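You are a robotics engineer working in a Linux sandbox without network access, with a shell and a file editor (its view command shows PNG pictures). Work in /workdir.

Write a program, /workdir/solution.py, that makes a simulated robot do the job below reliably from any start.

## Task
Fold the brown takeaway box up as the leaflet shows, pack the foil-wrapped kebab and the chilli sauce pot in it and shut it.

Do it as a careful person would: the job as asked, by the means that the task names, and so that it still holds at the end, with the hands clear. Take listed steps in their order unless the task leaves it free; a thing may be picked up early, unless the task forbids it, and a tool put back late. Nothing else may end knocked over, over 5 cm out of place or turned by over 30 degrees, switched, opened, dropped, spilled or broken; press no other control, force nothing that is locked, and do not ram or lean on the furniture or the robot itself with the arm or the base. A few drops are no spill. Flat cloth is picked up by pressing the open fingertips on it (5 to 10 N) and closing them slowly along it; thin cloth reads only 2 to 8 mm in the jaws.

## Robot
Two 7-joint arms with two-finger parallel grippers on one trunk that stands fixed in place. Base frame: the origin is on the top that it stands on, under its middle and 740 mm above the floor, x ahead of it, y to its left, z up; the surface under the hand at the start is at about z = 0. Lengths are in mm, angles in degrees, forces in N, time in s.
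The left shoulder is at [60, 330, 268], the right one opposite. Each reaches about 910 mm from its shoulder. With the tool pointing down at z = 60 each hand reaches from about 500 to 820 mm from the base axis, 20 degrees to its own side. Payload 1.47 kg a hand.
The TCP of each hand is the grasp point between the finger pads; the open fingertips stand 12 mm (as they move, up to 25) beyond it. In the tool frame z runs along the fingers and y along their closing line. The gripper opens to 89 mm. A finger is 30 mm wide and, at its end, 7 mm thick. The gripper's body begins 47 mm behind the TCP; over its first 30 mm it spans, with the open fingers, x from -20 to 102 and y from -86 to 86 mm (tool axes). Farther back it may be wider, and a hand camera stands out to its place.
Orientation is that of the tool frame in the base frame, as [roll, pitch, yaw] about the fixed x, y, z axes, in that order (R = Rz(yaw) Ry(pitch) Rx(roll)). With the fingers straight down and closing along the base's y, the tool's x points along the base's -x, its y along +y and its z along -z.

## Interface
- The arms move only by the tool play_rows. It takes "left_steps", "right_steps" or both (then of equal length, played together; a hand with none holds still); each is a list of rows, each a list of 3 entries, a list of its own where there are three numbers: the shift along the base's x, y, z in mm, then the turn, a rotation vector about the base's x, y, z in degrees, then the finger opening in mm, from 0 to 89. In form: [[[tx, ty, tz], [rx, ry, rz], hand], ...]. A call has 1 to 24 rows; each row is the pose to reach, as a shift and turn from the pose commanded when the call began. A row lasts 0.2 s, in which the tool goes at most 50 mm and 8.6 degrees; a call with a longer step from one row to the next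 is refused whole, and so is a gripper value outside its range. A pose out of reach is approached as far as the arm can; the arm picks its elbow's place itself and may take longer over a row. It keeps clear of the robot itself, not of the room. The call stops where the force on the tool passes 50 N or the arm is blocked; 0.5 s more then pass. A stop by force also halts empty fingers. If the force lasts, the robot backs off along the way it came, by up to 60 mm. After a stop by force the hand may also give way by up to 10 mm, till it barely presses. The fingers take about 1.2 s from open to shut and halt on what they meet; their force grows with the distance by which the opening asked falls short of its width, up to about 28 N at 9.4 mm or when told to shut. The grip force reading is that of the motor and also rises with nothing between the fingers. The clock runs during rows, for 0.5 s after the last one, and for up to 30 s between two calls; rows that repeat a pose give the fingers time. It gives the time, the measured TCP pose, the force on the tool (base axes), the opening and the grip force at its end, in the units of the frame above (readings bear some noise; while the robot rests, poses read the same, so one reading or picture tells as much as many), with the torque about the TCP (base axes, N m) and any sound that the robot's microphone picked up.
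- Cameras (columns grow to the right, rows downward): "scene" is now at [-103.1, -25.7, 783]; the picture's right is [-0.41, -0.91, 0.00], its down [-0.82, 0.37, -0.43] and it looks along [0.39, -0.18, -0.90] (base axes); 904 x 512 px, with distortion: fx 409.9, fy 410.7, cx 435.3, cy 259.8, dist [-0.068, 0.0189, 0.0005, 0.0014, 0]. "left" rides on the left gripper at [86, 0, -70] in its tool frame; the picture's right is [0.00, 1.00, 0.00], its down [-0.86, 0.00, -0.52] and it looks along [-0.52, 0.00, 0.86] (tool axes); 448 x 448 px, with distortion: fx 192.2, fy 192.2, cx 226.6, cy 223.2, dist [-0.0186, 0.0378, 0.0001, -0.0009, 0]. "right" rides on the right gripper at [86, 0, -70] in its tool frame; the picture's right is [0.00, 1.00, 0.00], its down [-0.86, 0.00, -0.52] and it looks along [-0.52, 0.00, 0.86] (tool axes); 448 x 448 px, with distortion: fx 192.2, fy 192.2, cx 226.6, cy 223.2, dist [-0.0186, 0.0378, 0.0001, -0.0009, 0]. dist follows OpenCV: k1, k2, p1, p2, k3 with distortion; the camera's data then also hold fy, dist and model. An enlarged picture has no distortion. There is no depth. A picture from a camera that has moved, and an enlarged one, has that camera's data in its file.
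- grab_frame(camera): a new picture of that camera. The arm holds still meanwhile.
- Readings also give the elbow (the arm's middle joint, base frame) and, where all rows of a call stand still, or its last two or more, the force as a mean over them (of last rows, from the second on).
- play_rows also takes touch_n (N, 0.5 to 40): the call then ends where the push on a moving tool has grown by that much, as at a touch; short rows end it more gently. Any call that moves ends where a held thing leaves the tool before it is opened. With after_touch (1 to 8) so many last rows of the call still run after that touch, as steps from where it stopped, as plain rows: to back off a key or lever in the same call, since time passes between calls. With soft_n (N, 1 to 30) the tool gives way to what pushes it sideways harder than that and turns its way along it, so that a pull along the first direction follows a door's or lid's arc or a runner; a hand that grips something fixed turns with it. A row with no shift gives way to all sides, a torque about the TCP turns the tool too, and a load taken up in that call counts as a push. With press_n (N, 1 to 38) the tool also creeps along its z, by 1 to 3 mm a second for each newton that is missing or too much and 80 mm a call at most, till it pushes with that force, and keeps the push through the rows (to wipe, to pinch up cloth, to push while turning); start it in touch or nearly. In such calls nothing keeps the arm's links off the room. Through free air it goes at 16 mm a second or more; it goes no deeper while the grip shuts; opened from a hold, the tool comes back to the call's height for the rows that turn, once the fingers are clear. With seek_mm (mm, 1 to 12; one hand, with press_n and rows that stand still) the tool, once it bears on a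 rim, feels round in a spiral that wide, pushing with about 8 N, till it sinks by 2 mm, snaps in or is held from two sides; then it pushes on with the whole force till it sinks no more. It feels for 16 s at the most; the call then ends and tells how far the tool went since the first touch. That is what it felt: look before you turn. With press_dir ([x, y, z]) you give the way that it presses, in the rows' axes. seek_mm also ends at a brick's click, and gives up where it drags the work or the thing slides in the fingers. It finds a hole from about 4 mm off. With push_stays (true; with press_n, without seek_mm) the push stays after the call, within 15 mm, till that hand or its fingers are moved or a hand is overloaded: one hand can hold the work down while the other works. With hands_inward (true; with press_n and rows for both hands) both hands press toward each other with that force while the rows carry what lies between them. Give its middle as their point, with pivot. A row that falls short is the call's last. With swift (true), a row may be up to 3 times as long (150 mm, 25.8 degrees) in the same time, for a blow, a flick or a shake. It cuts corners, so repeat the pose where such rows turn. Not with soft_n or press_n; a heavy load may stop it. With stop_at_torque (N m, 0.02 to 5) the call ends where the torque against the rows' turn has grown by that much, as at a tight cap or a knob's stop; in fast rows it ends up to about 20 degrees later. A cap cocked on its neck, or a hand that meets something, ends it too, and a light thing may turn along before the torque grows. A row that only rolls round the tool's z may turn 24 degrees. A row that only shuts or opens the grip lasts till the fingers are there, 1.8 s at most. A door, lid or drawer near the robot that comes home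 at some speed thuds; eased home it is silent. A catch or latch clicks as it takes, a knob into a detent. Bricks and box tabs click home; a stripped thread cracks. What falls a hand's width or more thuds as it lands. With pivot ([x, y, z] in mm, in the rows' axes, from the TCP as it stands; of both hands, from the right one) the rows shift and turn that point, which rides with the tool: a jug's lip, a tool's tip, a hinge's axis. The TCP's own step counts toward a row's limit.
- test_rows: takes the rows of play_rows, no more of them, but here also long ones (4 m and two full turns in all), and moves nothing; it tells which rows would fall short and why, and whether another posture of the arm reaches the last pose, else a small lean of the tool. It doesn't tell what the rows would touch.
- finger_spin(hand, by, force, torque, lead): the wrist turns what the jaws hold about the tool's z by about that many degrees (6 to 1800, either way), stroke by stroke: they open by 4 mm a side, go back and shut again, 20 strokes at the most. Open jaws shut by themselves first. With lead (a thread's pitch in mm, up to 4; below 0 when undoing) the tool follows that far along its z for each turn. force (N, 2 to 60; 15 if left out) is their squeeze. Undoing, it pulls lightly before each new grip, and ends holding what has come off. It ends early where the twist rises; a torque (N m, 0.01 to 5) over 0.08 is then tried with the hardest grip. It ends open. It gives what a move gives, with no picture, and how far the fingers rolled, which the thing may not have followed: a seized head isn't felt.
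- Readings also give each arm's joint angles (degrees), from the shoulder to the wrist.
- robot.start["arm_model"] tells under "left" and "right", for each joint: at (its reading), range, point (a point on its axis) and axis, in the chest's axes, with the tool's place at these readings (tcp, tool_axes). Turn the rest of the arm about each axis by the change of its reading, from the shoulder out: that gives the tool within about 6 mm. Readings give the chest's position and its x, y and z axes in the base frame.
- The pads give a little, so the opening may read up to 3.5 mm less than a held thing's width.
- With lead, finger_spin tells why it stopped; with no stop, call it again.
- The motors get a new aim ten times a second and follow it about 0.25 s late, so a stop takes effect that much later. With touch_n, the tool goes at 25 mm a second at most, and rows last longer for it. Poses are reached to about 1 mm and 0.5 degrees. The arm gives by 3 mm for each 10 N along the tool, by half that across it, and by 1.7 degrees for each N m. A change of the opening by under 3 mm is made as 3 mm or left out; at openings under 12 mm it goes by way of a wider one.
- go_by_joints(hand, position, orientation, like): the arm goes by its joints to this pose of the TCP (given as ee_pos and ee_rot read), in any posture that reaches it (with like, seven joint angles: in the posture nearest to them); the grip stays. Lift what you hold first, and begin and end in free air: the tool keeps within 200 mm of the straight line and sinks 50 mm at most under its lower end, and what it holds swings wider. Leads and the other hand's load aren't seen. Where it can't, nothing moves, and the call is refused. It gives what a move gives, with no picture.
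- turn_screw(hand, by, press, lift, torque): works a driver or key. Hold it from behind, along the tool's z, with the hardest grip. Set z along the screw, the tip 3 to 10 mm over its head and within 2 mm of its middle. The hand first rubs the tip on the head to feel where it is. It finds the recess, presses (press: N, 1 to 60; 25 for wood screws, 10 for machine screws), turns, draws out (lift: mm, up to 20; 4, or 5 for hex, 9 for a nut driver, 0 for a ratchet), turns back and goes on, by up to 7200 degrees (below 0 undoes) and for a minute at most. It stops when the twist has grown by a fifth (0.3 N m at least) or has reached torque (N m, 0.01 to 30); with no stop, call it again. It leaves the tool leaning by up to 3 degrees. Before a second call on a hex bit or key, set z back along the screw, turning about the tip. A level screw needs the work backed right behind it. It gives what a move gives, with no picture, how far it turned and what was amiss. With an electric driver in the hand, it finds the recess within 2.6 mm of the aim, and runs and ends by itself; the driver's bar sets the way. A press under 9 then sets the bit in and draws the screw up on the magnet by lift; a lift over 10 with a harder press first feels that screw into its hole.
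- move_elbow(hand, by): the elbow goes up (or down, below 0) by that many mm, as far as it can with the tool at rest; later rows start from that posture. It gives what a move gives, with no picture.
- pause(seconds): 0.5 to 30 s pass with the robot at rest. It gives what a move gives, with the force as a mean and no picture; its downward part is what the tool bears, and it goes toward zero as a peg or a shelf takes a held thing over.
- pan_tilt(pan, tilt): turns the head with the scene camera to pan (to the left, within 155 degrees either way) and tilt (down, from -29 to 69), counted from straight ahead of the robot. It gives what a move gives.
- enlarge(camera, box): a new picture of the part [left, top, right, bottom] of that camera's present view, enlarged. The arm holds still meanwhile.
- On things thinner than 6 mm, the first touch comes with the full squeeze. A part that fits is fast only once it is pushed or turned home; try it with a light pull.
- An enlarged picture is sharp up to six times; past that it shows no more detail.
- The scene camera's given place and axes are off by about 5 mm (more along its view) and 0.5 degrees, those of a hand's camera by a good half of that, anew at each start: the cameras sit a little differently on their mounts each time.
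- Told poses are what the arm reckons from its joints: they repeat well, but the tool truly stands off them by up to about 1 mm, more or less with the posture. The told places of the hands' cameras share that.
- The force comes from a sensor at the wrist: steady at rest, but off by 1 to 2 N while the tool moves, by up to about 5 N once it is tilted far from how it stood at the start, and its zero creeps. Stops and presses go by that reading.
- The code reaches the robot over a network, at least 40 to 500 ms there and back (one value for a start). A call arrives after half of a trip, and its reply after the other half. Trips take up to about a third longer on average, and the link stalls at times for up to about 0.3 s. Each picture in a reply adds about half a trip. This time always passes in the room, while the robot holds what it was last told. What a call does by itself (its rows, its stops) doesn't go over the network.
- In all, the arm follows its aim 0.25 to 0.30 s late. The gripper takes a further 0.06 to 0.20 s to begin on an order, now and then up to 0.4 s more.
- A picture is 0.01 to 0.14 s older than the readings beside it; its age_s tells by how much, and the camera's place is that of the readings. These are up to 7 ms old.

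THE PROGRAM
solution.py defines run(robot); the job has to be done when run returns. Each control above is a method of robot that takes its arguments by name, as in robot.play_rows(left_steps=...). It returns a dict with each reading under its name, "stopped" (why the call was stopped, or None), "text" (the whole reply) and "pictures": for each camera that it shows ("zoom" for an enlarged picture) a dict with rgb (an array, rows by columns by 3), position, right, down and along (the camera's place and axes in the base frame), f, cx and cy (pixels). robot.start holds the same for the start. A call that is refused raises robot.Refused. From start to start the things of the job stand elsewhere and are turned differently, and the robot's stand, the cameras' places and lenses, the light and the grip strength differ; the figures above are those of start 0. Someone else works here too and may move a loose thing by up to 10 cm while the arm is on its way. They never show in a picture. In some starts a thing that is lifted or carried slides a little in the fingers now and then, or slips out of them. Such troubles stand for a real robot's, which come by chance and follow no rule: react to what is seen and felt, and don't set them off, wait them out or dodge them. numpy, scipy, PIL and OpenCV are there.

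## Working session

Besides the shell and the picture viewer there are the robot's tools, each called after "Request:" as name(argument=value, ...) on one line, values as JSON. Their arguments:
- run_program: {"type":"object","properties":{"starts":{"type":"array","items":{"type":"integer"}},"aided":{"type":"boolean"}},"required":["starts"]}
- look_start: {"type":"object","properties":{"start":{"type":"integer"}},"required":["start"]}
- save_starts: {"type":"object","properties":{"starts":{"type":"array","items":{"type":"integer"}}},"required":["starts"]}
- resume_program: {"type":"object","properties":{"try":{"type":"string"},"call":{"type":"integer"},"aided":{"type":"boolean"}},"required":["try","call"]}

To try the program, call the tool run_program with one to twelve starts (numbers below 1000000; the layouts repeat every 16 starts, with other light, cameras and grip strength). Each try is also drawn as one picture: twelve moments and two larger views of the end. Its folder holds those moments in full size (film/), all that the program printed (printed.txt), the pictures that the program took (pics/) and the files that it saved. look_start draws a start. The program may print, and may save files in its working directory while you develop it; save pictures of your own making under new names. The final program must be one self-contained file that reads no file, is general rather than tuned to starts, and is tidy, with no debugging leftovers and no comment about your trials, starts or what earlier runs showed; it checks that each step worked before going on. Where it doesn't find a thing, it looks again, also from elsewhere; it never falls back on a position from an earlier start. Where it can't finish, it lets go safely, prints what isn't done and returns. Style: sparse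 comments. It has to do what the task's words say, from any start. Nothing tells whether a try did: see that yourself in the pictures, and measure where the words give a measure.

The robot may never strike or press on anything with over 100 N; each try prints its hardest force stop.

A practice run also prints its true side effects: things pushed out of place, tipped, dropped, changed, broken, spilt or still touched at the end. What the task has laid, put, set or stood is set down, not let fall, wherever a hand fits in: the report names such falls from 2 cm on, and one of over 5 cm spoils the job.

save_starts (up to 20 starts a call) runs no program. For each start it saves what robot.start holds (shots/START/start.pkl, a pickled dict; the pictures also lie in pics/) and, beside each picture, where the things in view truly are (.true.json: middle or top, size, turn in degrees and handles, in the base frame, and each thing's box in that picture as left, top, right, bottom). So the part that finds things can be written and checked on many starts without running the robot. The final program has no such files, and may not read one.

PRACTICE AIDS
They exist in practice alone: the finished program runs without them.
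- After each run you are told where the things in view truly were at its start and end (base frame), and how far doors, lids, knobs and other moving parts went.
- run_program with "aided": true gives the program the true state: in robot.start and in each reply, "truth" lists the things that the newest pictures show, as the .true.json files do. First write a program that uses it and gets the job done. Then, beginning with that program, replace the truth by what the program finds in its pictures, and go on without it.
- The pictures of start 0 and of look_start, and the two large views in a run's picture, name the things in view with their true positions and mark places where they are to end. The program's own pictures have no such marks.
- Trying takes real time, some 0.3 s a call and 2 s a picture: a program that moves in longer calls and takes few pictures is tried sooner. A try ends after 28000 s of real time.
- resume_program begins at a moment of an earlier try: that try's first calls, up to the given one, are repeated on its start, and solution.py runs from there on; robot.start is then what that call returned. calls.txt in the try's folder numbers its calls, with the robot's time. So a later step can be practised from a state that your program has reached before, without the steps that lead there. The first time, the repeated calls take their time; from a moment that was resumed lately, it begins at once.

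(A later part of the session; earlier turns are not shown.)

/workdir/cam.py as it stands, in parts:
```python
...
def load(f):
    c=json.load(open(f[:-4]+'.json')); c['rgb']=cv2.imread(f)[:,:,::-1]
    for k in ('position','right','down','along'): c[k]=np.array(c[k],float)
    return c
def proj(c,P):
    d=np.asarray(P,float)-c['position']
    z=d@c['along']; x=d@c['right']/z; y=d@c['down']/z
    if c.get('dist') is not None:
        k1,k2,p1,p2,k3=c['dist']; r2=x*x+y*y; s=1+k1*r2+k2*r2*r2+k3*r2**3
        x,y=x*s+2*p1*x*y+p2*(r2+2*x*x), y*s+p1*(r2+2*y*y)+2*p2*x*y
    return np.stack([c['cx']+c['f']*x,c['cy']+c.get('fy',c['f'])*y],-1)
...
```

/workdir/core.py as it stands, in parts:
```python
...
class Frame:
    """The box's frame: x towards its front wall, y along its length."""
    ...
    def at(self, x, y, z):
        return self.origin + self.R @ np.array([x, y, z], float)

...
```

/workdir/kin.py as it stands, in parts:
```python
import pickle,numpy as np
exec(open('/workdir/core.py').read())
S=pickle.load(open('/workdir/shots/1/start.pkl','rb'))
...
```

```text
truly, at the end (base frame, mm): brown takeaway box middle [240.0, 123.0, 1.0], turned 81.0 degrees; foil-wrapped kebab middle [324.0, -135.0, 15.0], turned -71.0 degrees; brown takeaway box inside top [236.0, 124.0, 2.0], turned 81.0 degrees; chilli sauce pot middle [198.0, 460.0, 14.0], turned -21.0 degrees; brown takeaway box right front ear middle [351.0, 234.0, 1.0], turned to -0.0 degrees (shut 90.0, open 0.0); brown takeaway box right outer wall middle [261.0, 253.0, 1.0], turned to 0.0 degrees (shut 90.0, open 0.0); brown takeaway box right wall top middle [266.0, 285.0, 1.0], turned to 0.0 degrees (shut 90.0, open 0.0); brown takeaway box right inner wall middle [271.0, 316.0, 1.0], turned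 to 0.0 degrees (shut 90.0, open 0.0); brown takeaway box right back ear middle [169.0, 263.0, 1.0], turned to 0.0 degrees (shut 90.0, open 0.0); brown takeaway box front wall middle [332.0, 109.0, 1.0], turned to 0.0 degrees (shut 90.0, open 0.0); brown takeaway box back wall middle [148.0, 138.0, 1.0], turned to -0.0 degrees (shut 90.0, open 0.0); brown takeaway box left inner wall middle [209.0, -69.0, 1.0], turned to 0.0 degrees (shut 90.0, open 0.0); garlic sauce pot middle [285.0, 490.0, 14.0], turned 90.0 degrees; brown takeaway box left wall top middle [214.0, -38.0, 1.0], turned to 0.0 degrees (shut 90.0, open 0.0); brown takeaway box left front ear middle [311.0, -16.0, 1.0], turned to -0.0 degrees (shut 90.0, open 0.0); brown takeaway box right lid wing middle [73.0, 267.0, 1.0], turned to 0.0 degrees (shut 90.0, open 0.0)
truly, parts that move: brown takeaway box front wall turns from 90 (shut) to 0 (open) degrees: 0 at the start, 0 to 0 on the way, 0 at the end; brown takeaway box left front ear turns from 90 (shut) to 0 (open) degrees: -0 at the start, -0 to -0 on the way, -0 at the end; brown takeaway box right front ear turns from 90 (shut) to 0 (open) degrees: -0 at the start, -0 to -0 on the way, -0 at the end; brown takeaway box left outer wall turns from 90 (shut) to 0 (open) degrees: 0 at the start, 0 to 0 on the way, 0 at the end; brown takeaway box left wall top turns from 90 (shut) to 0 (open) degrees: 0 at the start, 0 to 0 on the way, 0 at the end; brown takeaway box right outer wall turns from 90 (shut) to 0 (open) degrees: 0 at the start, 0 to 0 on the way, 0 at the end; brown takeaway box left inner wall turns from 90 (shut) to 0 (open) degrees: 0 at the start, 0 to 0 on the way, 0 at the end; brown takeaway box right wall top turns from 90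 (shut) to 0 (open) degrees: 0 at the start, 0 to 0 on the way, 0 at the end
   q left [-2.0, -39.5, 0.3, 138.6, -0.2, 81.0, -1.8]
   q right [-2.4, -39.5, 0.0, 138.7, 0.3, 80.9, -2.2]

start 6: the program ran to its end; ended at 13 s after 11 calls; force stops 0; side effects: none; picture: runs/043_start6/film.png
truly, at the start (base frame, mm): brown takeaway box middle [246.0, 185.0, 1.0], turned 97.0 degrees; foil-wrapped kebab middle [240.0, -250.0, 15.0], turned 29.0 degrees; brown takeaway box inside top [242.0, 185.0, 2.0], turned 97.0 degrees; chilli sauce pot middle [159.0, 508.0, 14.0], turned 153.0 degrees; pickle pot middle [85.0, 490.0, 14.0], turned 90.0 degrees; garlic sauce pot middle [285.0, 490.0, 14.0], turned 90.0 degrees; brown takeaway box left front ear middle [352.0, 71.0, 1.0], turned to -0.0 degrees (shut 90.0, open 0.0); brown takeaway box right inner wall middle [222.0, 379.0, 1.0], turned to 0.0 degrees (shut 90.0, open 0.0); brown takeaway box left inner wall middle [270.0, -8.0, 1.0], turned to 0.0 degrees (shut 90.0, open 0.0); brown takeaway box left wall top middle [266.0, 23.0, 1.0], turned to 0.0 degrees (shut 90.0, open 0.0); brown takeaway box left outer wall middle [262.0, 55.0, 1.0], turned to 0.0 degrees (shut 90.0, open 0.0); brown takeaway box front wall middle [338.0, 197.0, 1.0], turned to 0.0 degrees (shut 90.0, open 0.0); brown takeaway box right wall top middle [225.0, 347.0, 1.0], turned to 0.0 degrees (shut 90.0, open 0.0); brown takeaway box right back ear middle [139.0, 300.0, 1.0], turned to 0.0 degrees (shut 90.0, open 0.0); brown takeaway box right lid wing middle [45.0, 276.0, 1.0], turned to 0.0 degrees (shut 90.0, open 0.0); brown takeaway box right outer wall middle [229.0, 315.0, 1.0], turned to 0.0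 degrees (shut 90.0, open 0.0)
truly, at the end (base frame, mm): brown takeaway box middle [246.0, 185.0, 1.0], turned 97.0 degrees; foil-wrapped kebab middle [240.0, -250.0, 15.0], turned 29.0 degrees; brown takeaway box inside top [242.0, 185.0, 2.0], turned 97.0 degrees; brown takeaway box front wall middle [338.0, 197.0, 1.0], turned to 0.0 degrees (shut 90.0, open 0.0); brown takeaway box right front ear middle [321.0, 322.0, 1.0], turned to -0.0 degrees (shut 90.0, open 0.0); brown takeaway box right outer wall middle [229.0, 315.0, 1.0], turned to 0.0 degrees (shut 90.0, open 0.0); brown takeaway box right wall top middle [225.0, 347.0, 1.0], turned to 0.0 degrees (shut 90.0, open 0.0); brown takeaway box right inner wall middle [222.0, 379.0, 1.0], turned to 0.0 degrees (shut 90.0, open 0.0); brown takeaway box back wall middle [153.0, 174.0, 1.0], turned to -0.0 degrees (shut 90.0, open 0.0); brown takeaway box right back ear middle [139.0, 300.0, 1.0], turned to 0.0 degrees (shut 90.0, open 0.0); brown takeaway box left front ear middle [352.0, 71.0, 1.0], turned to -0.0 degrees (shut 90.0, open 0.0); brown takeaway box left outer wall middle [262.0, 55.0, 1.0], turned to 0.0 degrees (shut 90.0, open 0.0); garlic sauce pot middle [285.0, 490.0, 14.0], turned 90.0 degrees; brown takeaway box left wall top middle [266.0, 23.0, 1.0], turned to 0.0 degrees (shut 90.0, open 0.0); brown takeaway box left inner wall middle [270.0, -8.0, 1.0], turned to 0.0 degrees (shut 90.0, open 0.0); brown takeaway box left back ear middle [170.0, 48.0, 1.0], turned to 0.0 degrees (shut 90.0, open 0.0)
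truly, parts that move: brown takeaway box left front ear turns from 90 (shut) to 0 (open) degrees: -0 at the start, -0 to -0 on the way, -0 at the end; brown takeaway box right inner wall turns from 90 (shut) to 0 (open) degrees: 0 at the start, 0 to 0 on the way, 0 at the end; brown takeaway box left inner wall turns from 90 (shut) to 0 (open) degrees: 0 at the start, 0 to 0 on the way, 0 at the end; brown takeaway box left wall top turns from 90 (shut) to 0 (open) degrees: 0 at the start, 0 to 0 on the way, 0 at the end; brown takeaway box left outer wall turns from 90 (shut) to 0 (open) degrees: 0 at the start, 0 to 0 on the way, 0 at the end; brown takeaway box front wall turns from 90 (shut) to 0 (open) degrees: 0 at the start, 0 to 0 on the way, 0 at the end; brown takeaway box right wall top turns from 90 (shut) to 0 (open) degrees: 0 at the start, 0 to 0 on the way, 0 at the end; brown takeaway box right back ear turns from 90 (shut) to 0 (open) degrees: 0 at the start, 0 to 0 on the way, 0 at the end
   q left [-2.1, -39.6, 0.3, 138.7, -0.1, 80.9, -2.0]
   q right [-2.2, -39.8, 0.0, 138.9, 0.1, 80.7, -2.3]

start 7: the program ran to its end; ended at 14 s after 11 calls; force stops 0; side effects: none; picture: runs/043_start7/film.png
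truly, at the start (base frame, mm): brown takeaway box middle [222.0, 207.0, 1.0], turned 99.0 degrees; foil-wrapped kebab middle [171.0, -240.0, 15.0], turned -18.0 degrees; brown takeaway box inside top [218.0, 206.0, 2.0], turned 99.0 degrees; chilli sauce pot middle [156.0, 563.0, 14.0], turned -7.0 degrees; pickle pot middle [85.0, 490.0, 14.0], turned 90.0 degrees; brown takeaway box left front ear middle [332.0, 96.0, 1.0], turned to -0.0 degrees (shut 90.0, open 0.0); brown takeaway box left wall top middle [247.0, 46.0, 1.0], turned to 0.0 degrees (shut 90.0, open 0.0); brown takeaway box left inner wall middle [252.0, 14.0, 1.0], turned to 0.0 degrees (shut 90.0, open 0.0); brown takeaway box front wall middle [314.0, 221.0, 1.0], turned to 0.0 degrees (shut 90.0, open 0.0); brown takeaway box left outer wall middle [242.0, 78.0, 1.0], turned to 0.0 degrees (shut 90.0, open 0.0); garlic sauce pot middle [285.0, 490.0, 14.0], turned 90.0 degrees; brown takeaway box right inner wall middle [192.0, 400.0, 1.0], turned to 0.0 degrees (shut 90.0, open 0.0); brown takeaway box right wall top middle [197.0, 368.0, 1.0], turned to 0.0 degrees (shut 90.0, open 0.0); brown takeaway box left back ear middle [150.0, 68.0, 1.0], turned to 0.0 degrees (shut 90.0, open 0.0); brown takeaway box right back ear middle [111.0, 318.0, 1.0], turned to 0.0 degrees (shut 90.0, open 0.0); brown takeaway box right outer wall middle [202.0, 336.0, 1.0], turned to 0.0 degrees (shut 90.0, open 0.0)
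truly, at the end (base frame, mm): brown takeaway box middle [222.0, 207.0, 1.0], turned 99.0 degrees; foil-wrapped kebab middle [171.0, -240.0, 15.0], turned -18.0 degrees; brown takeaway box inside top [218.0, 206.0, 2.0], turned 99.0 degrees; chilli sauce pot middle [156.0, 563.0, 14.0], turned -7.0 degrees; brown takeaway box front wall middle [314.0, 221.0, 1.0], turned to 0.0 degrees (shut 90.0, open 0.0); brown takeaway box right front ear middle [293.0, 346.0, 1.0], turned to -0.0 degrees (shut 90.0, open 0.0); brown takeaway box right outer wall middle [202.0, 336.0, 1.0], turned to 0.0 degrees (shut 90.0, open 0.0); brown takeaway box left front ear middle [332.0, 96.0, 1.0], turned to -0.0 degrees (shut 90.0, open 0.0); brown takeaway box right wall top middle [197.0, 368.0, 1.0], turned to 0.0 degrees (shut 90.0, open 0.0); brown takeaway box left outer wall middle [242.0, 78.0, 1.0], turned to 0.0 degrees (shut 90.0, open 0.0); brown takeaway box back wall middle [129.0, 193.0, 1.0], turned to -0.0 degrees (shut 90.0, open 0.0); brown takeaway box right inner wall middle [192.0, 400.0, 1.0], turned to 0.0 degrees (shut 90.0, open 0.0); brown takeaway box right back ear middle [111.0, 318.0, 1.0], turned to 0.0 degrees (shut 90.0, open 0.0); brown takeaway box left wall top middle [247.0, 46.0, 1.0], turned to 0.0 degrees (shut 90.0, open 0.0); garlic sauce pot middle [285.0, 490.0, 14.0], turned 90.0 degrees; brown takeaway box left back ear middle [150.0, 68.0, 1.0], turned to 0.0 degrees (shut 90.0, open 0.0)
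truly, parts that move: brown takeaway box left front ear turns from 90 (shut) to 0 (open) degrees: -0 at the start, -0 to -0 on the way, -0 at the end; brown takeaway box left wall top turns from 90 (shut) to 0 (open) degrees: 0 at the start, 0 to 0 on the way, 0 at the end; brown takeaway box left inner wall turns from 90 (shut) to 0 (open) degrees: 0 at the start, 0 to 0 on the way, 0 at the end; brown takeaway box front wall turns from 90 (shut) to 0 (open) degrees: 0 at the start, 0 to 0 on the way, 0 at the end; brown takeaway box left outer wall turns from 90 (shut) to 0 (open) degrees: 0 at the start, 0 to 0 on the way, 0 at the end; brown takeaway box right inner wall turns from 90 (shut) to 0 (open) degrees: 0 at the start, 0 to 0 on the way, 0 at the end; brown takeaway box right wall top turns from 90 (shut) to 0 (open) degrees: 0 at the start, 0 to 0 on the way, 0 at the end; brown takeaway box left back ear turns from 90 (shut) to 0 (open) degrees: 0 at the start, 0 to 0 on the way, 0 at the end
   q left [-2.1, -39.7, 0.1, 138.7, 0.0, 80.9, -2.2]
   q right [-2.5, -39.6, 0.3, 138.7, 0.1, 80.8, -2.2]

start 8: the program ran to its end; ended at 13 s after 11 calls; force stops 0; side effects: none; picture: runs/043_start8/film.png
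truly, at the start (base frame, mm): brown takeaway box middle [217.0, -112.0, 1.0], turned 58.0 degrees; foil-wrapped kebab middle [285.0, -443.0, 15.0], turned 137.0 degrees; brown takeaway box inside top [213.0, -110.0, 2.0], turned 58.0 degrees; chilli sauce pot middle [171.0, 158.0, 14.0], turned -98.0 degrees; brown takeaway box right front ear middle [362.0, -53.0, 1.0], turned to -0.0 degrees (shut 90.0, open 0.0); brown takeaway box right outer wall middle [286.0, -1.0, 1.0], turned to 0.0 degrees (shut 90.0, open 0.0); brown takeaway box right wall top middle [303.0, 26.0, 1.0], turned to 0.0 degrees (shut 90.0, open 0.0); brown takeaway box front wall middle [296.0, -161.0, 1.0], turned to 0.0 degrees (shut 90.0, open 0.0); brown takeaway box right inner wall middle [320.0, 53.0, 1.0], turned to 0.0 degrees (shut 90.0, open 0.0); brown takeaway box right back ear middle [206.0, 44.0, 1.0], turned to 0.0 degrees (shut 90.0, open 0.0); tea strainer middle [15.0, -965.0, 22.0], turned 90.0 degrees; brown takeaway box back wall middle [137.0, -63.0, 1.0], turned to -0.0 degrees (shut 90.0, open 0.0); brown takeaway box left front ear middle [228.0, -268.0, 1.0], turned to -0.0 degrees (shut 90.0, open 0.0); garlic sauce pot middle [285.0, 190.0, 14.0], turned 90.0 degrees; brown takeaway box left outer wall middle [148.0, -223.0, 1.0], turned to 0.0 degrees (shut 90.0, open 0.0); green teapot middle [125.0, -1040.0, 32.0], turned 100.0 degrees
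truly, at the end (base frame, mm): brown takeaway box middle [217.0, -112.0, 1.0], turned 58.0 degrees; foil-wrapped kebab middle [285.0, -443.0, 15.0], turned 137.0 degrees; brown takeaway box inside top [213.0, -110.0, 2.0], turned 58.0 degrees; chilli sauce pot middle [171.0, 158.0, 14.0], turned -98.0 degrees; garlic sauce pot middle [285.0, 190.0, 14.0], turned 90.0 degrees; brown takeaway box left front ear middle [228.0, -268.0, 1.0], turned to -0.0 degrees (shut 90.0, open 0.0); brown takeaway box front wall middle [296.0, -161.0, 1.0], turned to 0.0 degrees (shut 90.0, open 0.0); brown takeaway box left outer wall middle [148.0, -223.0, 1.0], turned to 0.0 degrees (shut 90.0, open 0.0); brown takeaway box left wall top middle [130.0, -251.0, 1.0], turned to 0.0 degrees (shut 90.0, open 0.0); brown takeaway box right inner wall middle [320.0, 53.0, 1.0], turned to 0.0 degrees (shut 90.0, open 0.0); brown takeaway box left inner wall middle [114.0, -278.0, 1.0], turned to 0.0 degrees (shut 90.0, open 0.0); brown takeaway box right front ear middle [362.0, -53.0, 1.0], turned to -0.0 degrees (shut 90.0, open 0.0); pickle pot middle [85.0, 190.0, 14.0], turned 90.0 degrees; brown takeaway box right wall top middle [303.0, 26.0, 1.0], turned to 0.0 degrees (shut 90.0, open 0.0); brown takeaway box right back ear middle [206.0, 44.0, 1.0], turned to 0.0 degrees (shut 90.0, open 0.0); brown takeaway box right outer wall middle [286.0, -1.0, 1.0], turned to 0.0 degrees (shut 90.0, open 0.0)
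truly, parts that move: brown takeaway box right front ear turns from 90 (shut) to 0 (open) degrees: -0 at the start, -0 to -0 on the way, -0 at the end; brown takeaway box right outer wall turns from 90 (shut) to 0 (open) degrees: 0 at the start, 0 to 0 on the way, 0 at the end; brown takeaway box right wall top turns from 90 (shut) to 0 (open) degrees: 0 at the start, 0 to 0 on the way, 0 at the end; brown takeaway box front wall turns from 90 (shut) to 0 (open) degrees: 0 at the start, 0 to 0 on the way, 0 at the end; brown takeaway box right inner wall turns from 90 (shut) to 0 (open) degrees: 0 at the start, 0 to 0 on the way, 0 at the end; brown takeaway box right back ear turns from 90 (shut) to 0 (open) degrees: 0 at the start, 0 to 0 on the way, 0 at the end; brown takeaway box back wall turns from 90 (shut) to 0 (open) degrees: -0 at the start, -0 to -0 on the way, -0 at the end; brown takeaway box left front ear turns from 90 (shut) to 0 (open) degrees: -0 at the start, -0 to -0 on the way, -0 at the end
   q right [-1.7, -39.7, -0.1, 138.8, -0.2, 80.8, -2.0]
   q left [-3.1, -39.7, 0.8, 138.8, 0.4, 80.8, -2.7]

start 9: the program ran to its end; ended at 13 s after 11 calls; force stops 0; side effects: none; picture: runs/043_start9/film.png
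truly, at the start (base frame, mm): brown takeaway box middle [265.0, -114.0, 1.0], turned 70.0 degrees; foil-wrapped kebab middle [183.0, -478.0, 15.0], turned 14.0 degrees; brown takeaway box inside top [261.0, -112.0, 2.0], turned 70.0 degrees; chilli sauce pot middle [158.0, 138.0, 14.0], turned 15.0 degrees; brown takeaway box right front ear middle [396.0, -27.0, 1.0], turned to -0.0 degrees (shut 90.0, open 0.0); brown takeaway box right outer wall middle [311.0, 9.0, 1.0], turned to 0.0 degrees (shut 90.0, open 0.0); brown takeaway box right wall top middle [322.0, 39.0, 1.0], turned to 0.0 degrees (shut 90.0, open 0.0); brown takeaway box right inner wall middle [333.0, 69.0, 1.0], turned to 0.0 degrees (shut 90.0, open 0.0); brown takeaway box front wall middle [352.0, -146.0, 1.0], turned to 0.0 degrees (shut 90.0, open 0.0); brown takeaway box right back ear middle [223.0, 37.0, 1.0], turned to 0.0 degrees (shut 90.0, open 0.0); tea strainer middle [15.0, -965.0, 22.0], turned 90.0 degrees; brown takeaway box back wall middle [177.0, -81.0, 1.0], turned to -0.0 degrees (shut 90.0, open 0.0); garlic sauce pot middle [285.0, 190.0, 14.0], turned 90.0 degrees; brown takeaway box left front ear middle [307.0, -265.0, 1.0], turned to -0.0 degrees (shut 90.0, open 0.0); brown takeaway box left outer wall middle [219.0, -237.0, 1.0], turned to 0.0 degrees (shut 90.0, open 0.0); green teapot middle [125.0, -1040.0, 32.0], turned 100.0 degrees
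truly, at the end (base frame, mm): brown takeaway box middle [265.0, -114.0, 1.0], turned 70.0 degrees; foil-wrapped kebab middle [183.0, -478.0, 15.0], turned 14.0 degrees; brown takeaway box inside top [261.0, -112.0, 2.0], turned 70.0 degrees; chilli sauce pot middle [158.0, 138.0, 14.0], turned 15.0 degrees; garlic sauce pot middle [285.0, 190.0, 14.0], turned 90.0 degrees; brown takeaway box left front ear middle [307.0, -265.0, 1.0], turned to -0.0 degrees (shut 90.0, open 0.0); brown takeaway box left outer wall middle [219.0, -237.0, 1.0], turned to 0.0 degrees (shut 90.0, open 0.0); brown takeaway box left wall top middle [208.0, -267.0, 1.0], turned to 0.0 degrees (shut 90.0, open 0.0); brown takeaway box front wall middle [352.0, -146.0, 1.0], turned to 0.0 degrees (shut 90.0, open 0.0); brown takeaway box left inner wall middle [197.0, -297.0, 1.0], turned to 0.0 degrees (shut 90.0, open 0.0); brown takeaway box left back ear middle [135.0, -200.0, 1.0], turned to 0.0 degrees (shut 90.0, open 0.0); brown takeaway box right inner wall middle [333.0, 69.0, 1.0], turned to 0.0 degrees (shut 90.0, open 0.0); brown takeaway box right wall top middle [322.0, 39.0, 1.0], turned to 0.0 degrees (shut 90.0, open 0.0); brown takeaway box back wall middle [177.0, -81.0, 1.0], turned to -0.0 degrees (shut 90.0, open 0.0); pickle pot middle [85.0, 190.0, 14.0], turned 90.0 degrees; brown takeaway box right back ear middle [223.0, 37.0, 1.0], turned to 0.0 degrees (shut 90.0, open 0.0)
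truly, parts that move: brown takeaway box right front ear turns from 90 (shut) to 0 (open) degrees: -0 at the start, -0 to -0 on the way, -0 at the end; brown takeaway box right outer wall turns from 90 (shut) to 0 (open) degrees: 0 at the start, 0 to 0 on the way, 0 at the end; brown takeaway box right wall top turns from 90 (shut) to 0 (open) degrees: 0 at the start, 0 to 0 on the way, 0 at the end; brown takeaway box right inner wall turns from 90 (shut) to 0 (open) degrees: 0 at the start, 0 to 0 on the way, 0 at the end; brown takeaway box front wall turns from 90 (shut) to 0 (open) degrees: 0 at the start, 0 to 0 on the way, 0 at the end; brown takeaway box right back ear turns from 90 (shut) to 0 (open) degrees: 0 at the start, 0 to 0 on the way, 0 at the end; brown takeaway box back wall turns from 90 (shut) to 0 (open) degrees: -0 at the start, -0 to -0 on the way, -0 at the end; brown takeaway box left front ear turns from 90 (shut) to 0 (open) degrees: -0 at the start, -0 to -0 on the way, -0 at the end
   q right [-2.0, -39.7, 0.0, 138.8, -0.1, 80.8, -2.1]
   q left [-1.9, -39.4, -0.2, 138.5, 0.1, 81.0, -2.2]

start 10: the program ran to its end; ended at 14 s after 11 calls; force stops 0; side effects: none; picture: runs/043_start10/film.png
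truly, at the start (base frame, mm): brown takeaway box middle [217.0, 190.0, 1.0], turned 71.0 degrees; foil-wrapped kebab middle [193.0, -187.0, 15.0], turned -135.0 degrees; brown takeaway box inside top [213.0, 191.0, 2.0], turned 71.0 degrees; chilli sauce pot middle [194.0, 546.0, 14.0], turned -157.0 degrees; pickle pot middle [85.0, 490.0, 14.0], turned 90.0 degrees; brown takeaway box front wall middle [305.0, 159.0, 1.0], turned to 0.0 degrees (shut 90.0, open 0.0); brown takeaway box left front ear middle [262.0, 40.0, 1.0], turned to -0.0 degrees (shut 90.0, open 0.0); brown takeaway box right front ear middle [346.0, 279.0, 1.0], turned to -0.0 degrees (shut 90.0, open 0.0); garlic sauce pot middle [285.0, 490.0, 14.0], turned 90.0 degrees; brown takeaway box left outer wall middle [174.0, 67.0, 1.0], turned to 0.0 degrees (shut 90.0, open 0.0); brown takeaway box right lid wing middle [78.0, 361.0, 1.0], turned to 0.0 degrees (shut 90.0, open 0.0); brown takeaway box left wall top middle [163.0, 36.0, 1.0], turned to 0.0 degrees (shut 90.0, open 0.0); brown takeaway box left inner wall middle [152.0, 6.0, 1.0], turned to 0.0 degrees (shut 90.0, open 0.0)
truly, at the end (base frame, mm): brown takeaway box middle [217.0, 190.0, 1.0], turned 71.0 degrees; foil-wrapped kebab middle [193.0, -187.0, 15.0], turned -135.0 degrees; brown takeaway box inside top [213.0, 191.0, 2.0], turned 71.0 degrees; chilli sauce pot middle [194.0, 546.0, 14.0], turned -157.0 degrees; brown takeaway box right front ear middle [346.0, 279.0, 1.0], turned to -0.0 degrees (shut 90.0, open 0.0); brown takeaway box right outer wall middle [260.0, 314.0, 1.0], turned to 0.0 degrees (shut 90.0, open 0.0); brown takeaway box front wall middle [305.0, 159.0, 1.0], turned to 0.0 degrees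 (shut 90.0, open 0.0); brown takeaway box right wall top middle [271.0, 344.0, 1.0], turned to 0.0 degrees (shut 90.0, open 0.0); brown takeaway box right inner wall middle [282.0, 374.0, 1.0], turned to 0.0 degrees (shut 90.0, open 0.0); brown takeaway box right back ear middle [172.0, 340.0, 1.0], turned to 0.0 degrees (shut 90.0, open 0.0); brown takeaway box back wall middle [129.0, 221.0, 1.0], turned to -0.0 degrees (shut 90.0, open 0.0); brown takeaway box left front ear middle [262.0, 40.0, 1.0], turned to -0.0 degrees (shut 90.0, open 0.0); garlic sauce pot middle [285.0, 490.0, 14.0], turned 90.0 degrees; brown takeaway box left outer wall middle [174.0, 67.0, 1.0], turned to 0.0 degrees (shut 90.0, open 0.0); brown takeaway box right lid wing middle [78.0, 361.0, 1.0], turned to 0.0 degrees (shut 90.0, open 0.0); brown takeaway box left wall top middle [163.0, 36.0, 1.0], turned to 0.0 degrees (shut 90.0, open 0.0)
truly, parts that move: brown takeaway box front wall turns from 90 (shut) to 0 (open) degrees: 0 at the start, 0 to 0 on the way, 0 at the end; brown takeaway box left front ear turns from 90 (shut) to 0 (open) degrees: -0 at the start, -0 to -0 on the way, -0 at the end; brown takeaway box right front ear turns from 90 (shut) to 0 (open) degrees: -0 at the start, -0 to -0 on the way, -0 at the end; brown takeaway box left outer wall turns from 90 (shut) to 0 (open) degrees: 0 at the start, 0 to 0 on the way, 0 at the end; brown takeaway box right lid wing turns from 90 (shut) to 0 (open) degrees: 0 at the start, 0 to 0 on the way, 0 at the end; brown takeaway box left wall top turns from 90 (shut) to 0 (open) degrees: 0 at the start, 0 to 0 on the way, 0 at the end; brown takeaway box left inner wall turns from 90 (shut) to 0 (open) degrees: 0 at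 the start, 0 to 0 on the way, 0 at the end; brown takeaway box right inner wall turns from 90 (shut) to 0 (open) degrees: 0 at the start, 0 to 0 on the way, 0 at the end
   q left [-2.0, -39.6, 0.0, 138.8, 0.0, 80.8, -2.1]
   q right [-2.0, -39.9, 0.0, 138.9, 0.0, 80.7, -1.9]

start 11: the program ran to its end; ended at 17 s after 11 calls; force stops 0; side effects: none; picture: runs/043_start11/film.png
truly, at the start (base frame, mm): brown takeaway box middle [236.0, 120.0, 1.0], turned 86.0 degrees; foil-wrapped kebab middle [113.0, -177.0, 15.0], turned 54.0 degrees; brown takeaway box inside top [232.0, 121.0, 2.0], turned 86.0 degrees; chilli sauce pot middle [221.0, 621.0, 14.0], turned -136.0 degrees; pickle pot middle [85.0, 490.0, 14.0], turned 90.0 degrees; brown takeaway box left front ear middle [318.0, -13.0, 1.0], turned to -0.0 degrees (shut 90.0, open 0.0); brown takeaway box front wall middle [329.0, 113.0, 1.0], turned to 0.0 degrees (shut 90.0, open 0.0); brown takeaway box left outer wall middle [226.0, -10.0, 1.0], turned to 0.0 degrees (shut 90.0, open 0.0); brown takeaway box left wall top middle [223.0, -42.0, 1.0], turned to 0.0 degrees (shut 90.0, open 0.0); brown takeaway box left inner wall middle [221.0, -74.0, 1.0], turned to 0.0 degrees (shut 90.0, open 0.0); garlic sauce pot middle [285.0, 490.0, 14.0], turned 90.0 degrees; brown takeaway box right front ear middle [337.0, 240.0, 1.0], turned to -0.0 degrees (shut 90.0, open 0.0)
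truly, at the end (base frame, mm): brown takeaway box middle [236.0, 120.0, 1.0], turned 86.0 degrees; foil-wrapped kebab middle [113.0, -177.0, 15.0], turned 54.0 degrees; brown takeaway box inside top [232.0, 121.0, 2.0], turned 86.0 degrees; chilli sauce pot middle [221.0, 621.0, 14.0], turned -136.0 degrees; brown takeaway box right front ear middle [337.0, 240.0, 1.0], turned to -0.0 degrees (shut 90.0, open 0.0); brown takeaway box right outer wall middle [246.0, 251.0, 1.0], turned to 0.0 degrees (shut 90.0, open 0.0); brown takeaway box right wall top middle [249.0, 283.0, 1.0], turned to 0.0 degrees (shut 90.0, open 0.0); brown takeaway box right inner wall middle [251.0, 315.0, 1.0], turned to 0.0 degrees (shut 90.0, open 0.0); brown takeaway box front wall middle [329.0, 113.0, 1.0], turned to 0.0 degrees (shut 90.0, open 0.0); brown takeaway box right back ear middle [154.0, 254.0, 1.0], turned to 0.0 degrees (shut 90.0, open 0.0); brown takeaway box left inner wall middle [221.0, -74.0, 1.0], turned to 0.0 degrees (shut 90.0, open 0.0); brown takeaway box back wall middle [143.0, 128.0, 1.0], turned to -0.0 degrees (shut 90.0, open 0.0); garlic sauce pot middle [285.0, 490.0, 14.0], turned 90.0 degrees; brown takeaway box left wall top middle [223.0, -42.0, 1.0], turned to 0.0 degrees (shut 90.0, open 0.0); brown takeaway box left front ear middle [318.0, -13.0, 1.0], turned to -0.0 degrees (shut 90.0, open 0.0); brown takeaway box right lid wing middle [57.0, 250.0, 1.0], turned to 0.0 degrees (shut 90.0, open 0.0)
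truly, parts that move: brown takeaway box left front ear turns from 90 (shut) to 0 (open) degrees: -0 at the start, -0 to -0 on the way, -0 at the end; brown takeaway box front wall turns from 90 (shut) to 0 (open) degrees: 0 at the start, 0 to 0 on the way, 0 at the end; brown takeaway box left outer wall turns from 90 (shut) to 0 (open) degrees: 0 at the start, 0 to 0 on the way, 0 at the end; brown takeaway box left wall top turns from 90 (shut) to 0 (open) degrees: 0 at the start, 0 to 0 on the way, 0 at the end; brown takeaway box left inner wall turns from 90 (shut) to 0 (open) degrees: 0 at the start, 0 to 0 on the way, 0 at the end; brown takeaway box right front ear turns from 90 (shut) to 0 (open) degrees: -0 at the start, -0 to -0 on the way, -0 at the end; brown takeaway box right inner wall turns from 90 (shut) to 0 (open) degrees: 0 at the start, 0 to 0 on the way, 0 at the end; brown takeaway box right wall top turns from 90 (shut) to 0 (open) degrees: 0 at the start, 0 to 0 on the way, 0 at the end
   q left [-2.1, -39.5, 0.3, 138.6, -0.1, 81.0, -2.0]
   q right [-2.1, -39.8, 0.0, 138.9, 0.0, 80.7, -2.1]
```

```bash
cd /workdir; ls runs/043_start0; python3 - <<'EOF'
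import pickle,numpy as np,cv2
rows=[]
for s in (0,6):
    d=pickle.load(open(f'runs/043_start{s}/survey.pkl','rb'))
    print([ (p['cam'],p['rgb'].shape,round(p['f'])) for p in d['D']], d['D'][3].keys())
    ims=[cv2.resize(p['rgb'],(int(p['rgb'].shape[1]*448/p['rgb'].shape[0]),448)) for p in d['D']]
    rows.append(np.hstack([ims[0],ims[3],np.zeros((448,1792-ims[0].shape[1]-ims[3].shape[1],3),np.uint8)])); rows.append(np.hstack([ims[1],ims[2],ims[4],ims[5]]))
cv2.imwrite('tmp/sv.png',np.vstack(rows)[:,:,::-1])
EOF
```

```text
calls.txt
film
film.png
pics
printed.txt
solution.py
survey.pkl
[('scene', (512, 904, 3), 410), ('left', (448, 448, 3), 192), ('right', (448, 448, 3), 192), ('scene', (513, 904, 3), 569), ('left', (448, 448, 3), 192), ('right', (448, 448, 3), 192)] dict_keys(['position', 'right', 'down', 'along', 'f', 'cx', 'cy', 'age_s', 'rgb', 'cam'])
[('scene', (512, 904, 3), 449), ('left', (448, 448, 3), 192), ('right', (448, 448, 3), 192), ('scene', (513, 904, 3), 625), ('left', (448, 448, 3), 192), ('right', (448, 448, 3), 192)] dict_keys(['position', 'right', 'down', 'along', 'f', 'cx', 'cy', 'age_s', 'rgb', 'cam'])
```

View /workdir/tmp/sv.png

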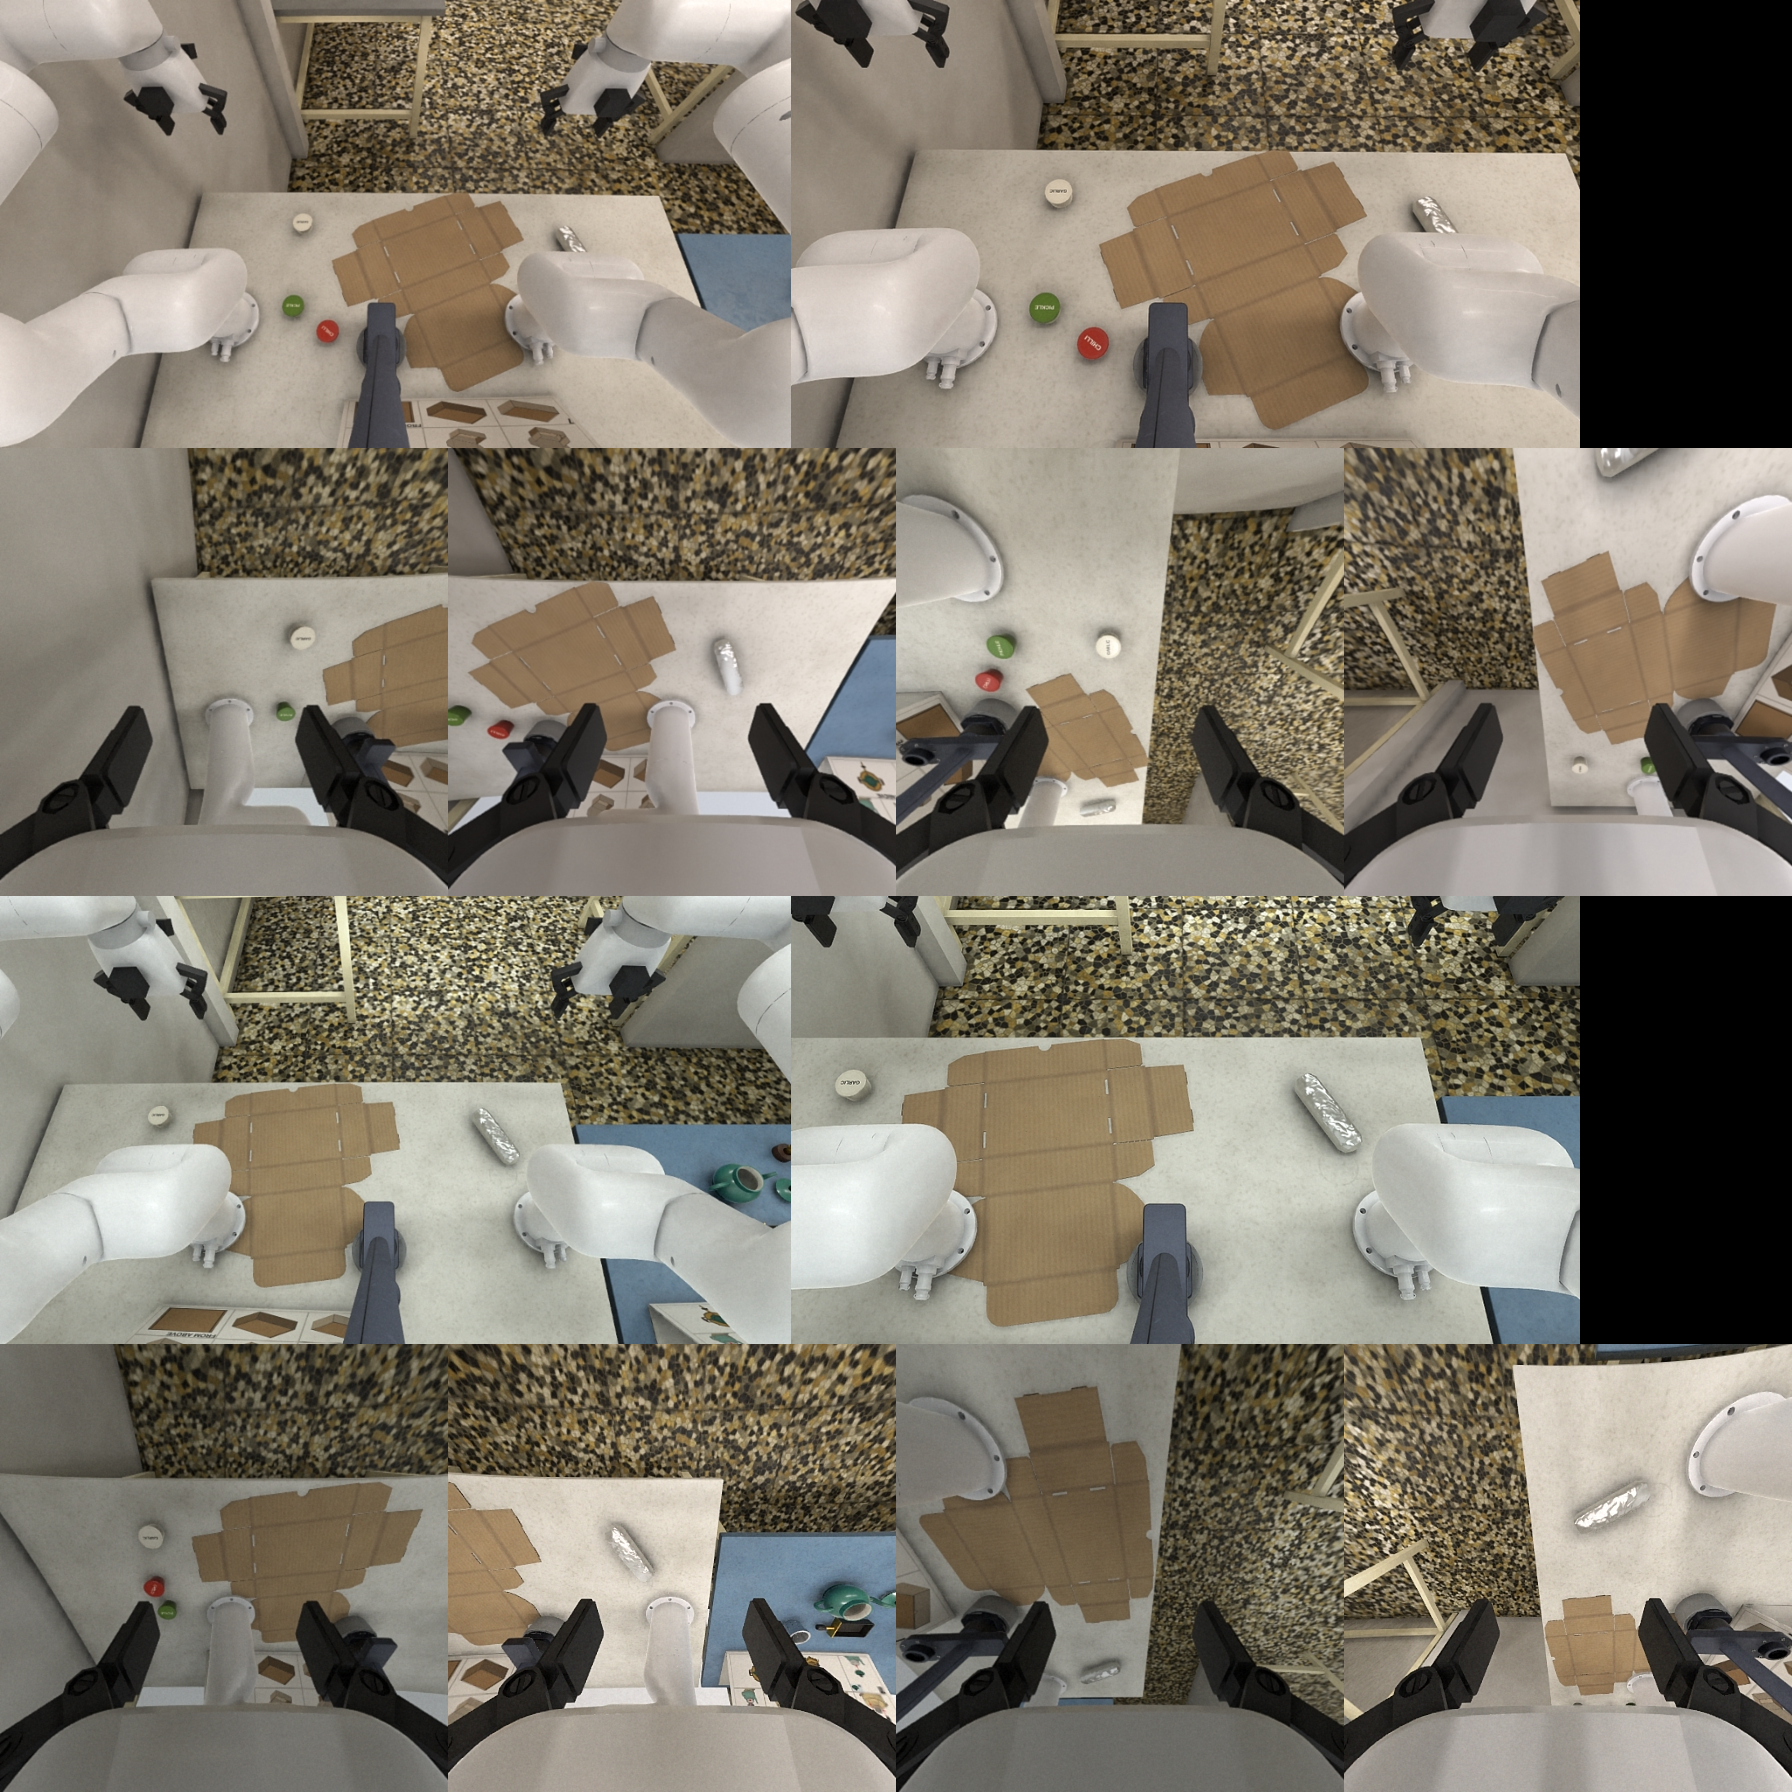

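```bash
cd /workdir && cat > /tmp/c.py <<'EOF'
import pickle,numpy as np,cv2,sys
sys.path.insert(0,'/workdir'); import cam
exec(open('/workdir/core.py').read())
import matplotlib; matplotlib.use('Agg'); import matplotlib.pyplot as plt
fig,ax=plt.subplots(3,4,figsize=(16,11))
for s in range(12):
    d=pickle.load(open(f'runs/043_start{s}/survey.pkl','rb')); f=Frame(*d['box'])
    out=[]
    for i,p in enumerate(d['D'][:3]):
        for k in ('position','right','down','along'): p[k]=np.array(p[k],float)
        img=cv2.GaussianBlur(p['rgb'].astype(np.float32),(0,0),1.0)
        def samp(P):
            uv=cam.proj(p,P).round().astype(int); ok=(uv>=0).all(1)&(uv[:,0]<img.shape[1])&(uv[:,1]<(img.shape[0] if i==0 else 255)); return img[uv[ok,1],uv[ok,0]]
        g=np.array([(x,y,0) for x in range(120,320,8) for y in range(-430,430,8)],float)
        T=samp(g); ch=np.log(T+1); sat=ch[:,0]-ch[:,2]; T=T[(abs(sat)<.3)]; T=T[T.sum(1)>np.percentile(T.sum(1),40)]; w=np.median(T,0)
        C=samp(np.array([f.at(x,y,1) for x in range(-100,110,8) for y in range(-120,120,8)]))
        F=samp(np.array([(x,y,0) for x in range(400,520,5) for y in range(-200,200,5)],float))
        def ab(X): L=np.log((X+1)/w); return L[:,0]-L[:,1],L[:,1]-L[:,2]
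        a=ax[s//4,s%4]
        for X,c in ((F,'y'),(T,'k'),(C,'rgb'[i])): a.plot(*ab(X),c+'.',ms=1)
        out.append('w%s card a%.2f b%.2f v%.2f'%(w.round().astype(int).tolist(),*np.median(ab(C),axis=1),np.median(C[:,1]/w[1])))
    a.set_xlim(-.1,.6); a.set_ylim(-.1,1.); a.grid(); print(s,*out)
plt.tight_layout(); plt.savefig('tmp/col.png',dpi=70)
EOF
python3 /tmp/c.py
```

```text
Traceback (most recent call last):
  File "/tmp/c.py", line 4, in <module>
    import matplotlib; matplotlib.use('Agg'); import matplotlib.pyplot as plt
    ^^^^^^^^^^^^^^^^^
ModuleNotFoundError: No module named 'matplotlib'
```

```bash
cd /workdir && python3 - <<'EOF'
s=open('/tmp/c.py').read()
s=s.replace("import matplotlib; matplotlib.use('Agg'); import matplotlib.pyplot as plt\nfig,ax=plt.subplots(3,4,figsize=(16,11))","V=np.full((700,600,3),255,np.uint8)")
s=s.replace("        a=ax[s//4,s%4]\n        for X,c in ((F,'y'),(T,'k'),(C,'rgb'[i])): a.plot(*ab(X),c+'.',ms=1)","        for X,c in ((F,(0,200,200)),(T,(0,0,0)),(C,(0,0,255))):\n            a,b=ab(X); V[np.clip(600-b*600,0,699).astype(int),np.clip(100+a*800,0,599).astype(int)]=c")
s=s.replace("a.set_xlim(-.1,.6); a.set_ylim(-.1,1.); a.grid(); ","").replace("plt.tight_layout(); plt.savefig('tmp/col.png',dpi=70)","V[::60]=200; V[:,20::80]=200; cv2.imwrite('tmp/col.png',V)")
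open('/tmp/c.py','w').write(s)
EOF
python3 /tmp/c.py
```

```text
0 w[188, 176, 160] card a0.17 b0.24 v0.64 w[177, 172, 160] card a0.16 b0.24 v0.65 w[195, 187, 178] card a0.16 b0.23 v0.61
1 w[212, 207, 187] card a0.16 b0.24 v0.63 w[213, 208, 191] card a0.16 b0.24 v0.66 w[221, 218, 200] card a0.15 b0.24 v0.67
2 w[200, 186, 172] card a0.16 b0.24 v0.64 w[174, 172, 161] card a0.15 b0.23 v0.71 w[231, 221, 202] card a0.15 b0.24 v0.67
3 w[197, 197, 184] card a0.16 b0.24 v0.64 w[202, 209, 192] card a0.15 b0.24 v0.66 w[220, 222, 213] card a0.15 b0.23 v0.68
4 w[199, 194, 191] card a0.16 b0.24 v0.64 w[190, 189, 185] card a0.15 b0.22 v0.64 w[214, 209, 203] card a0.15 b0.22 v0.66
5 w[200, 192, 180] card a0.16 b0.24 v0.64 w[217, 207, 192] card a0.15 b0.23 v0.69 w[237, 229, 217] card a0.15 b0.23 v0.67
6 w[204, 207, 194] card a0.16 b0.24 v0.62 w[155, 154, 146] card a0.16 b0.25 v0.61 w[223, 215, 200] card a0.15 b0.23 v0.62
7 w[205, 197, 191] card a0.16 b0.24 v0.62 w[179, 175, 167] card a0.16 b0.24 v0.62 w[206, 201, 193] card a0.15 b0.23 v0.65
8 w[168, 169, 162] card a0.16 b0.23 v0.66 w[174, 169, 160] card a0.16 b0.23 v0.67 w[151, 146, 137] card a0.17 b0.24 v0.65
9 w[185, 182, 170] card a0.16 b0.24 v0.65 w[177, 170, 160] card a0.17 b0.23 v0.68 w[174, 173, 160] card a0.17 b0.24 v0.62
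10 w[205, 196, 184] card a0.16 b0.24 v0.64 w[202, 190, 174] card a0.16 b0.25 v0.62 w[218, 210, 191] card a0.16 b0.24 v0.65
11 w[207, 205, 188] card a0.17 b0.24 v0.65 w[183, 170, 149] card a0.16 b0.24 v0.69 w[207, 204, 187] card a0.15 b0.24 v0.68
```

View /workdir/tmp/col.png

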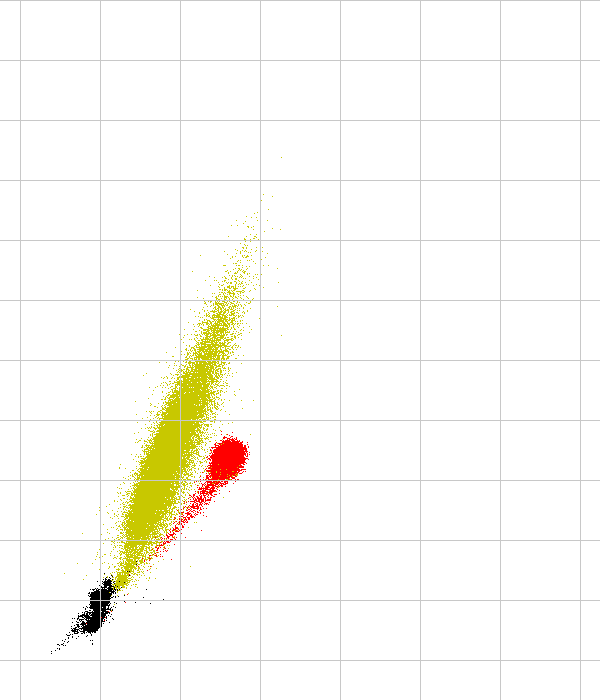

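```bash
cd /workdir && ls runs/03[4-7]_start1/pics/*.png runs/042_start1/pics/*.png | tr '\n' ' '; cat > /tmp/d.py <<'EOF'
import pickle,numpy as np,cv2,sys,glob
sys.path.insert(0,'/workdir'); import cam
rows=[]
fs=[sorted(glob.glob(f'runs/{r}_start1/pics/*_scene.png'))[-1] for r in ('034','035','039','042')]
for fn in fs:
    p=cam.load(fn); img=cv2.GaussianBlur(p['rgb'].astype(np.float32),(0,0),1.0)
    g=np.array([(x,y,0) for x in range(120,320,8) for y in range(-430,430,8)],float)
    uv=cam.proj(p,g).round().astype(int); T=img[uv[:,1],uv[:,0]]; ch=np.log(T+1); T=T[abs(ch[:,0]-ch[:,2])<.3]; T=T[T.sum(1)>np.percentile(T.sum(1),40)]; w=np.median(T,0)
    L=np.log((img+1)/w); a=L[...,0]-L[...,1]; b=L[...,1]-L[...,2]
    c=np.clip((a-.3*b)/.088*128,0,255).astype(np.uint8)
    u,v=cam.proj(p,[330,0,60]).astype(int); sl=np.s_[v-110:v+100,u-150:u+150]
    rows.append(np.vstack([p['rgb'][sl],np.dstack([c]*3)[sl]]))
cv2.imwrite('tmp/cd.png',cv2.resize(np.hstack(rows)[:,:,::-1],None,fx=1.5,fy=1.5))
EOF
python3 /tmp/d.py
```

```text
runs/034_start1/pics/117_scene.png runs/035_start1/pics/141_scene.png runs/035_start1/pics/142_zoom.png runs/036_start1/pics/150_left.png runs/036_start1/pics/151_zoom.png runs/037_start1/pics/153_zoom.png runs/037_start1/pics/181_scene.png runs/037_start1/pics/182_zoom.png runs/037_start1/pics/183_left.png runs/037_start1/pics/184_zoom.png runs/037_start1/pics/217_scene.png runs/037_start1/pics/218_zoom.png runs/042_start1/pics/239_scene.png runs/042_start1/pics/254_scene.png runs/042_start1/pics/273_scene.png runs/042_start1/pics/279_scene.png runs/042_start1/pics/280_zoom.png 
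```

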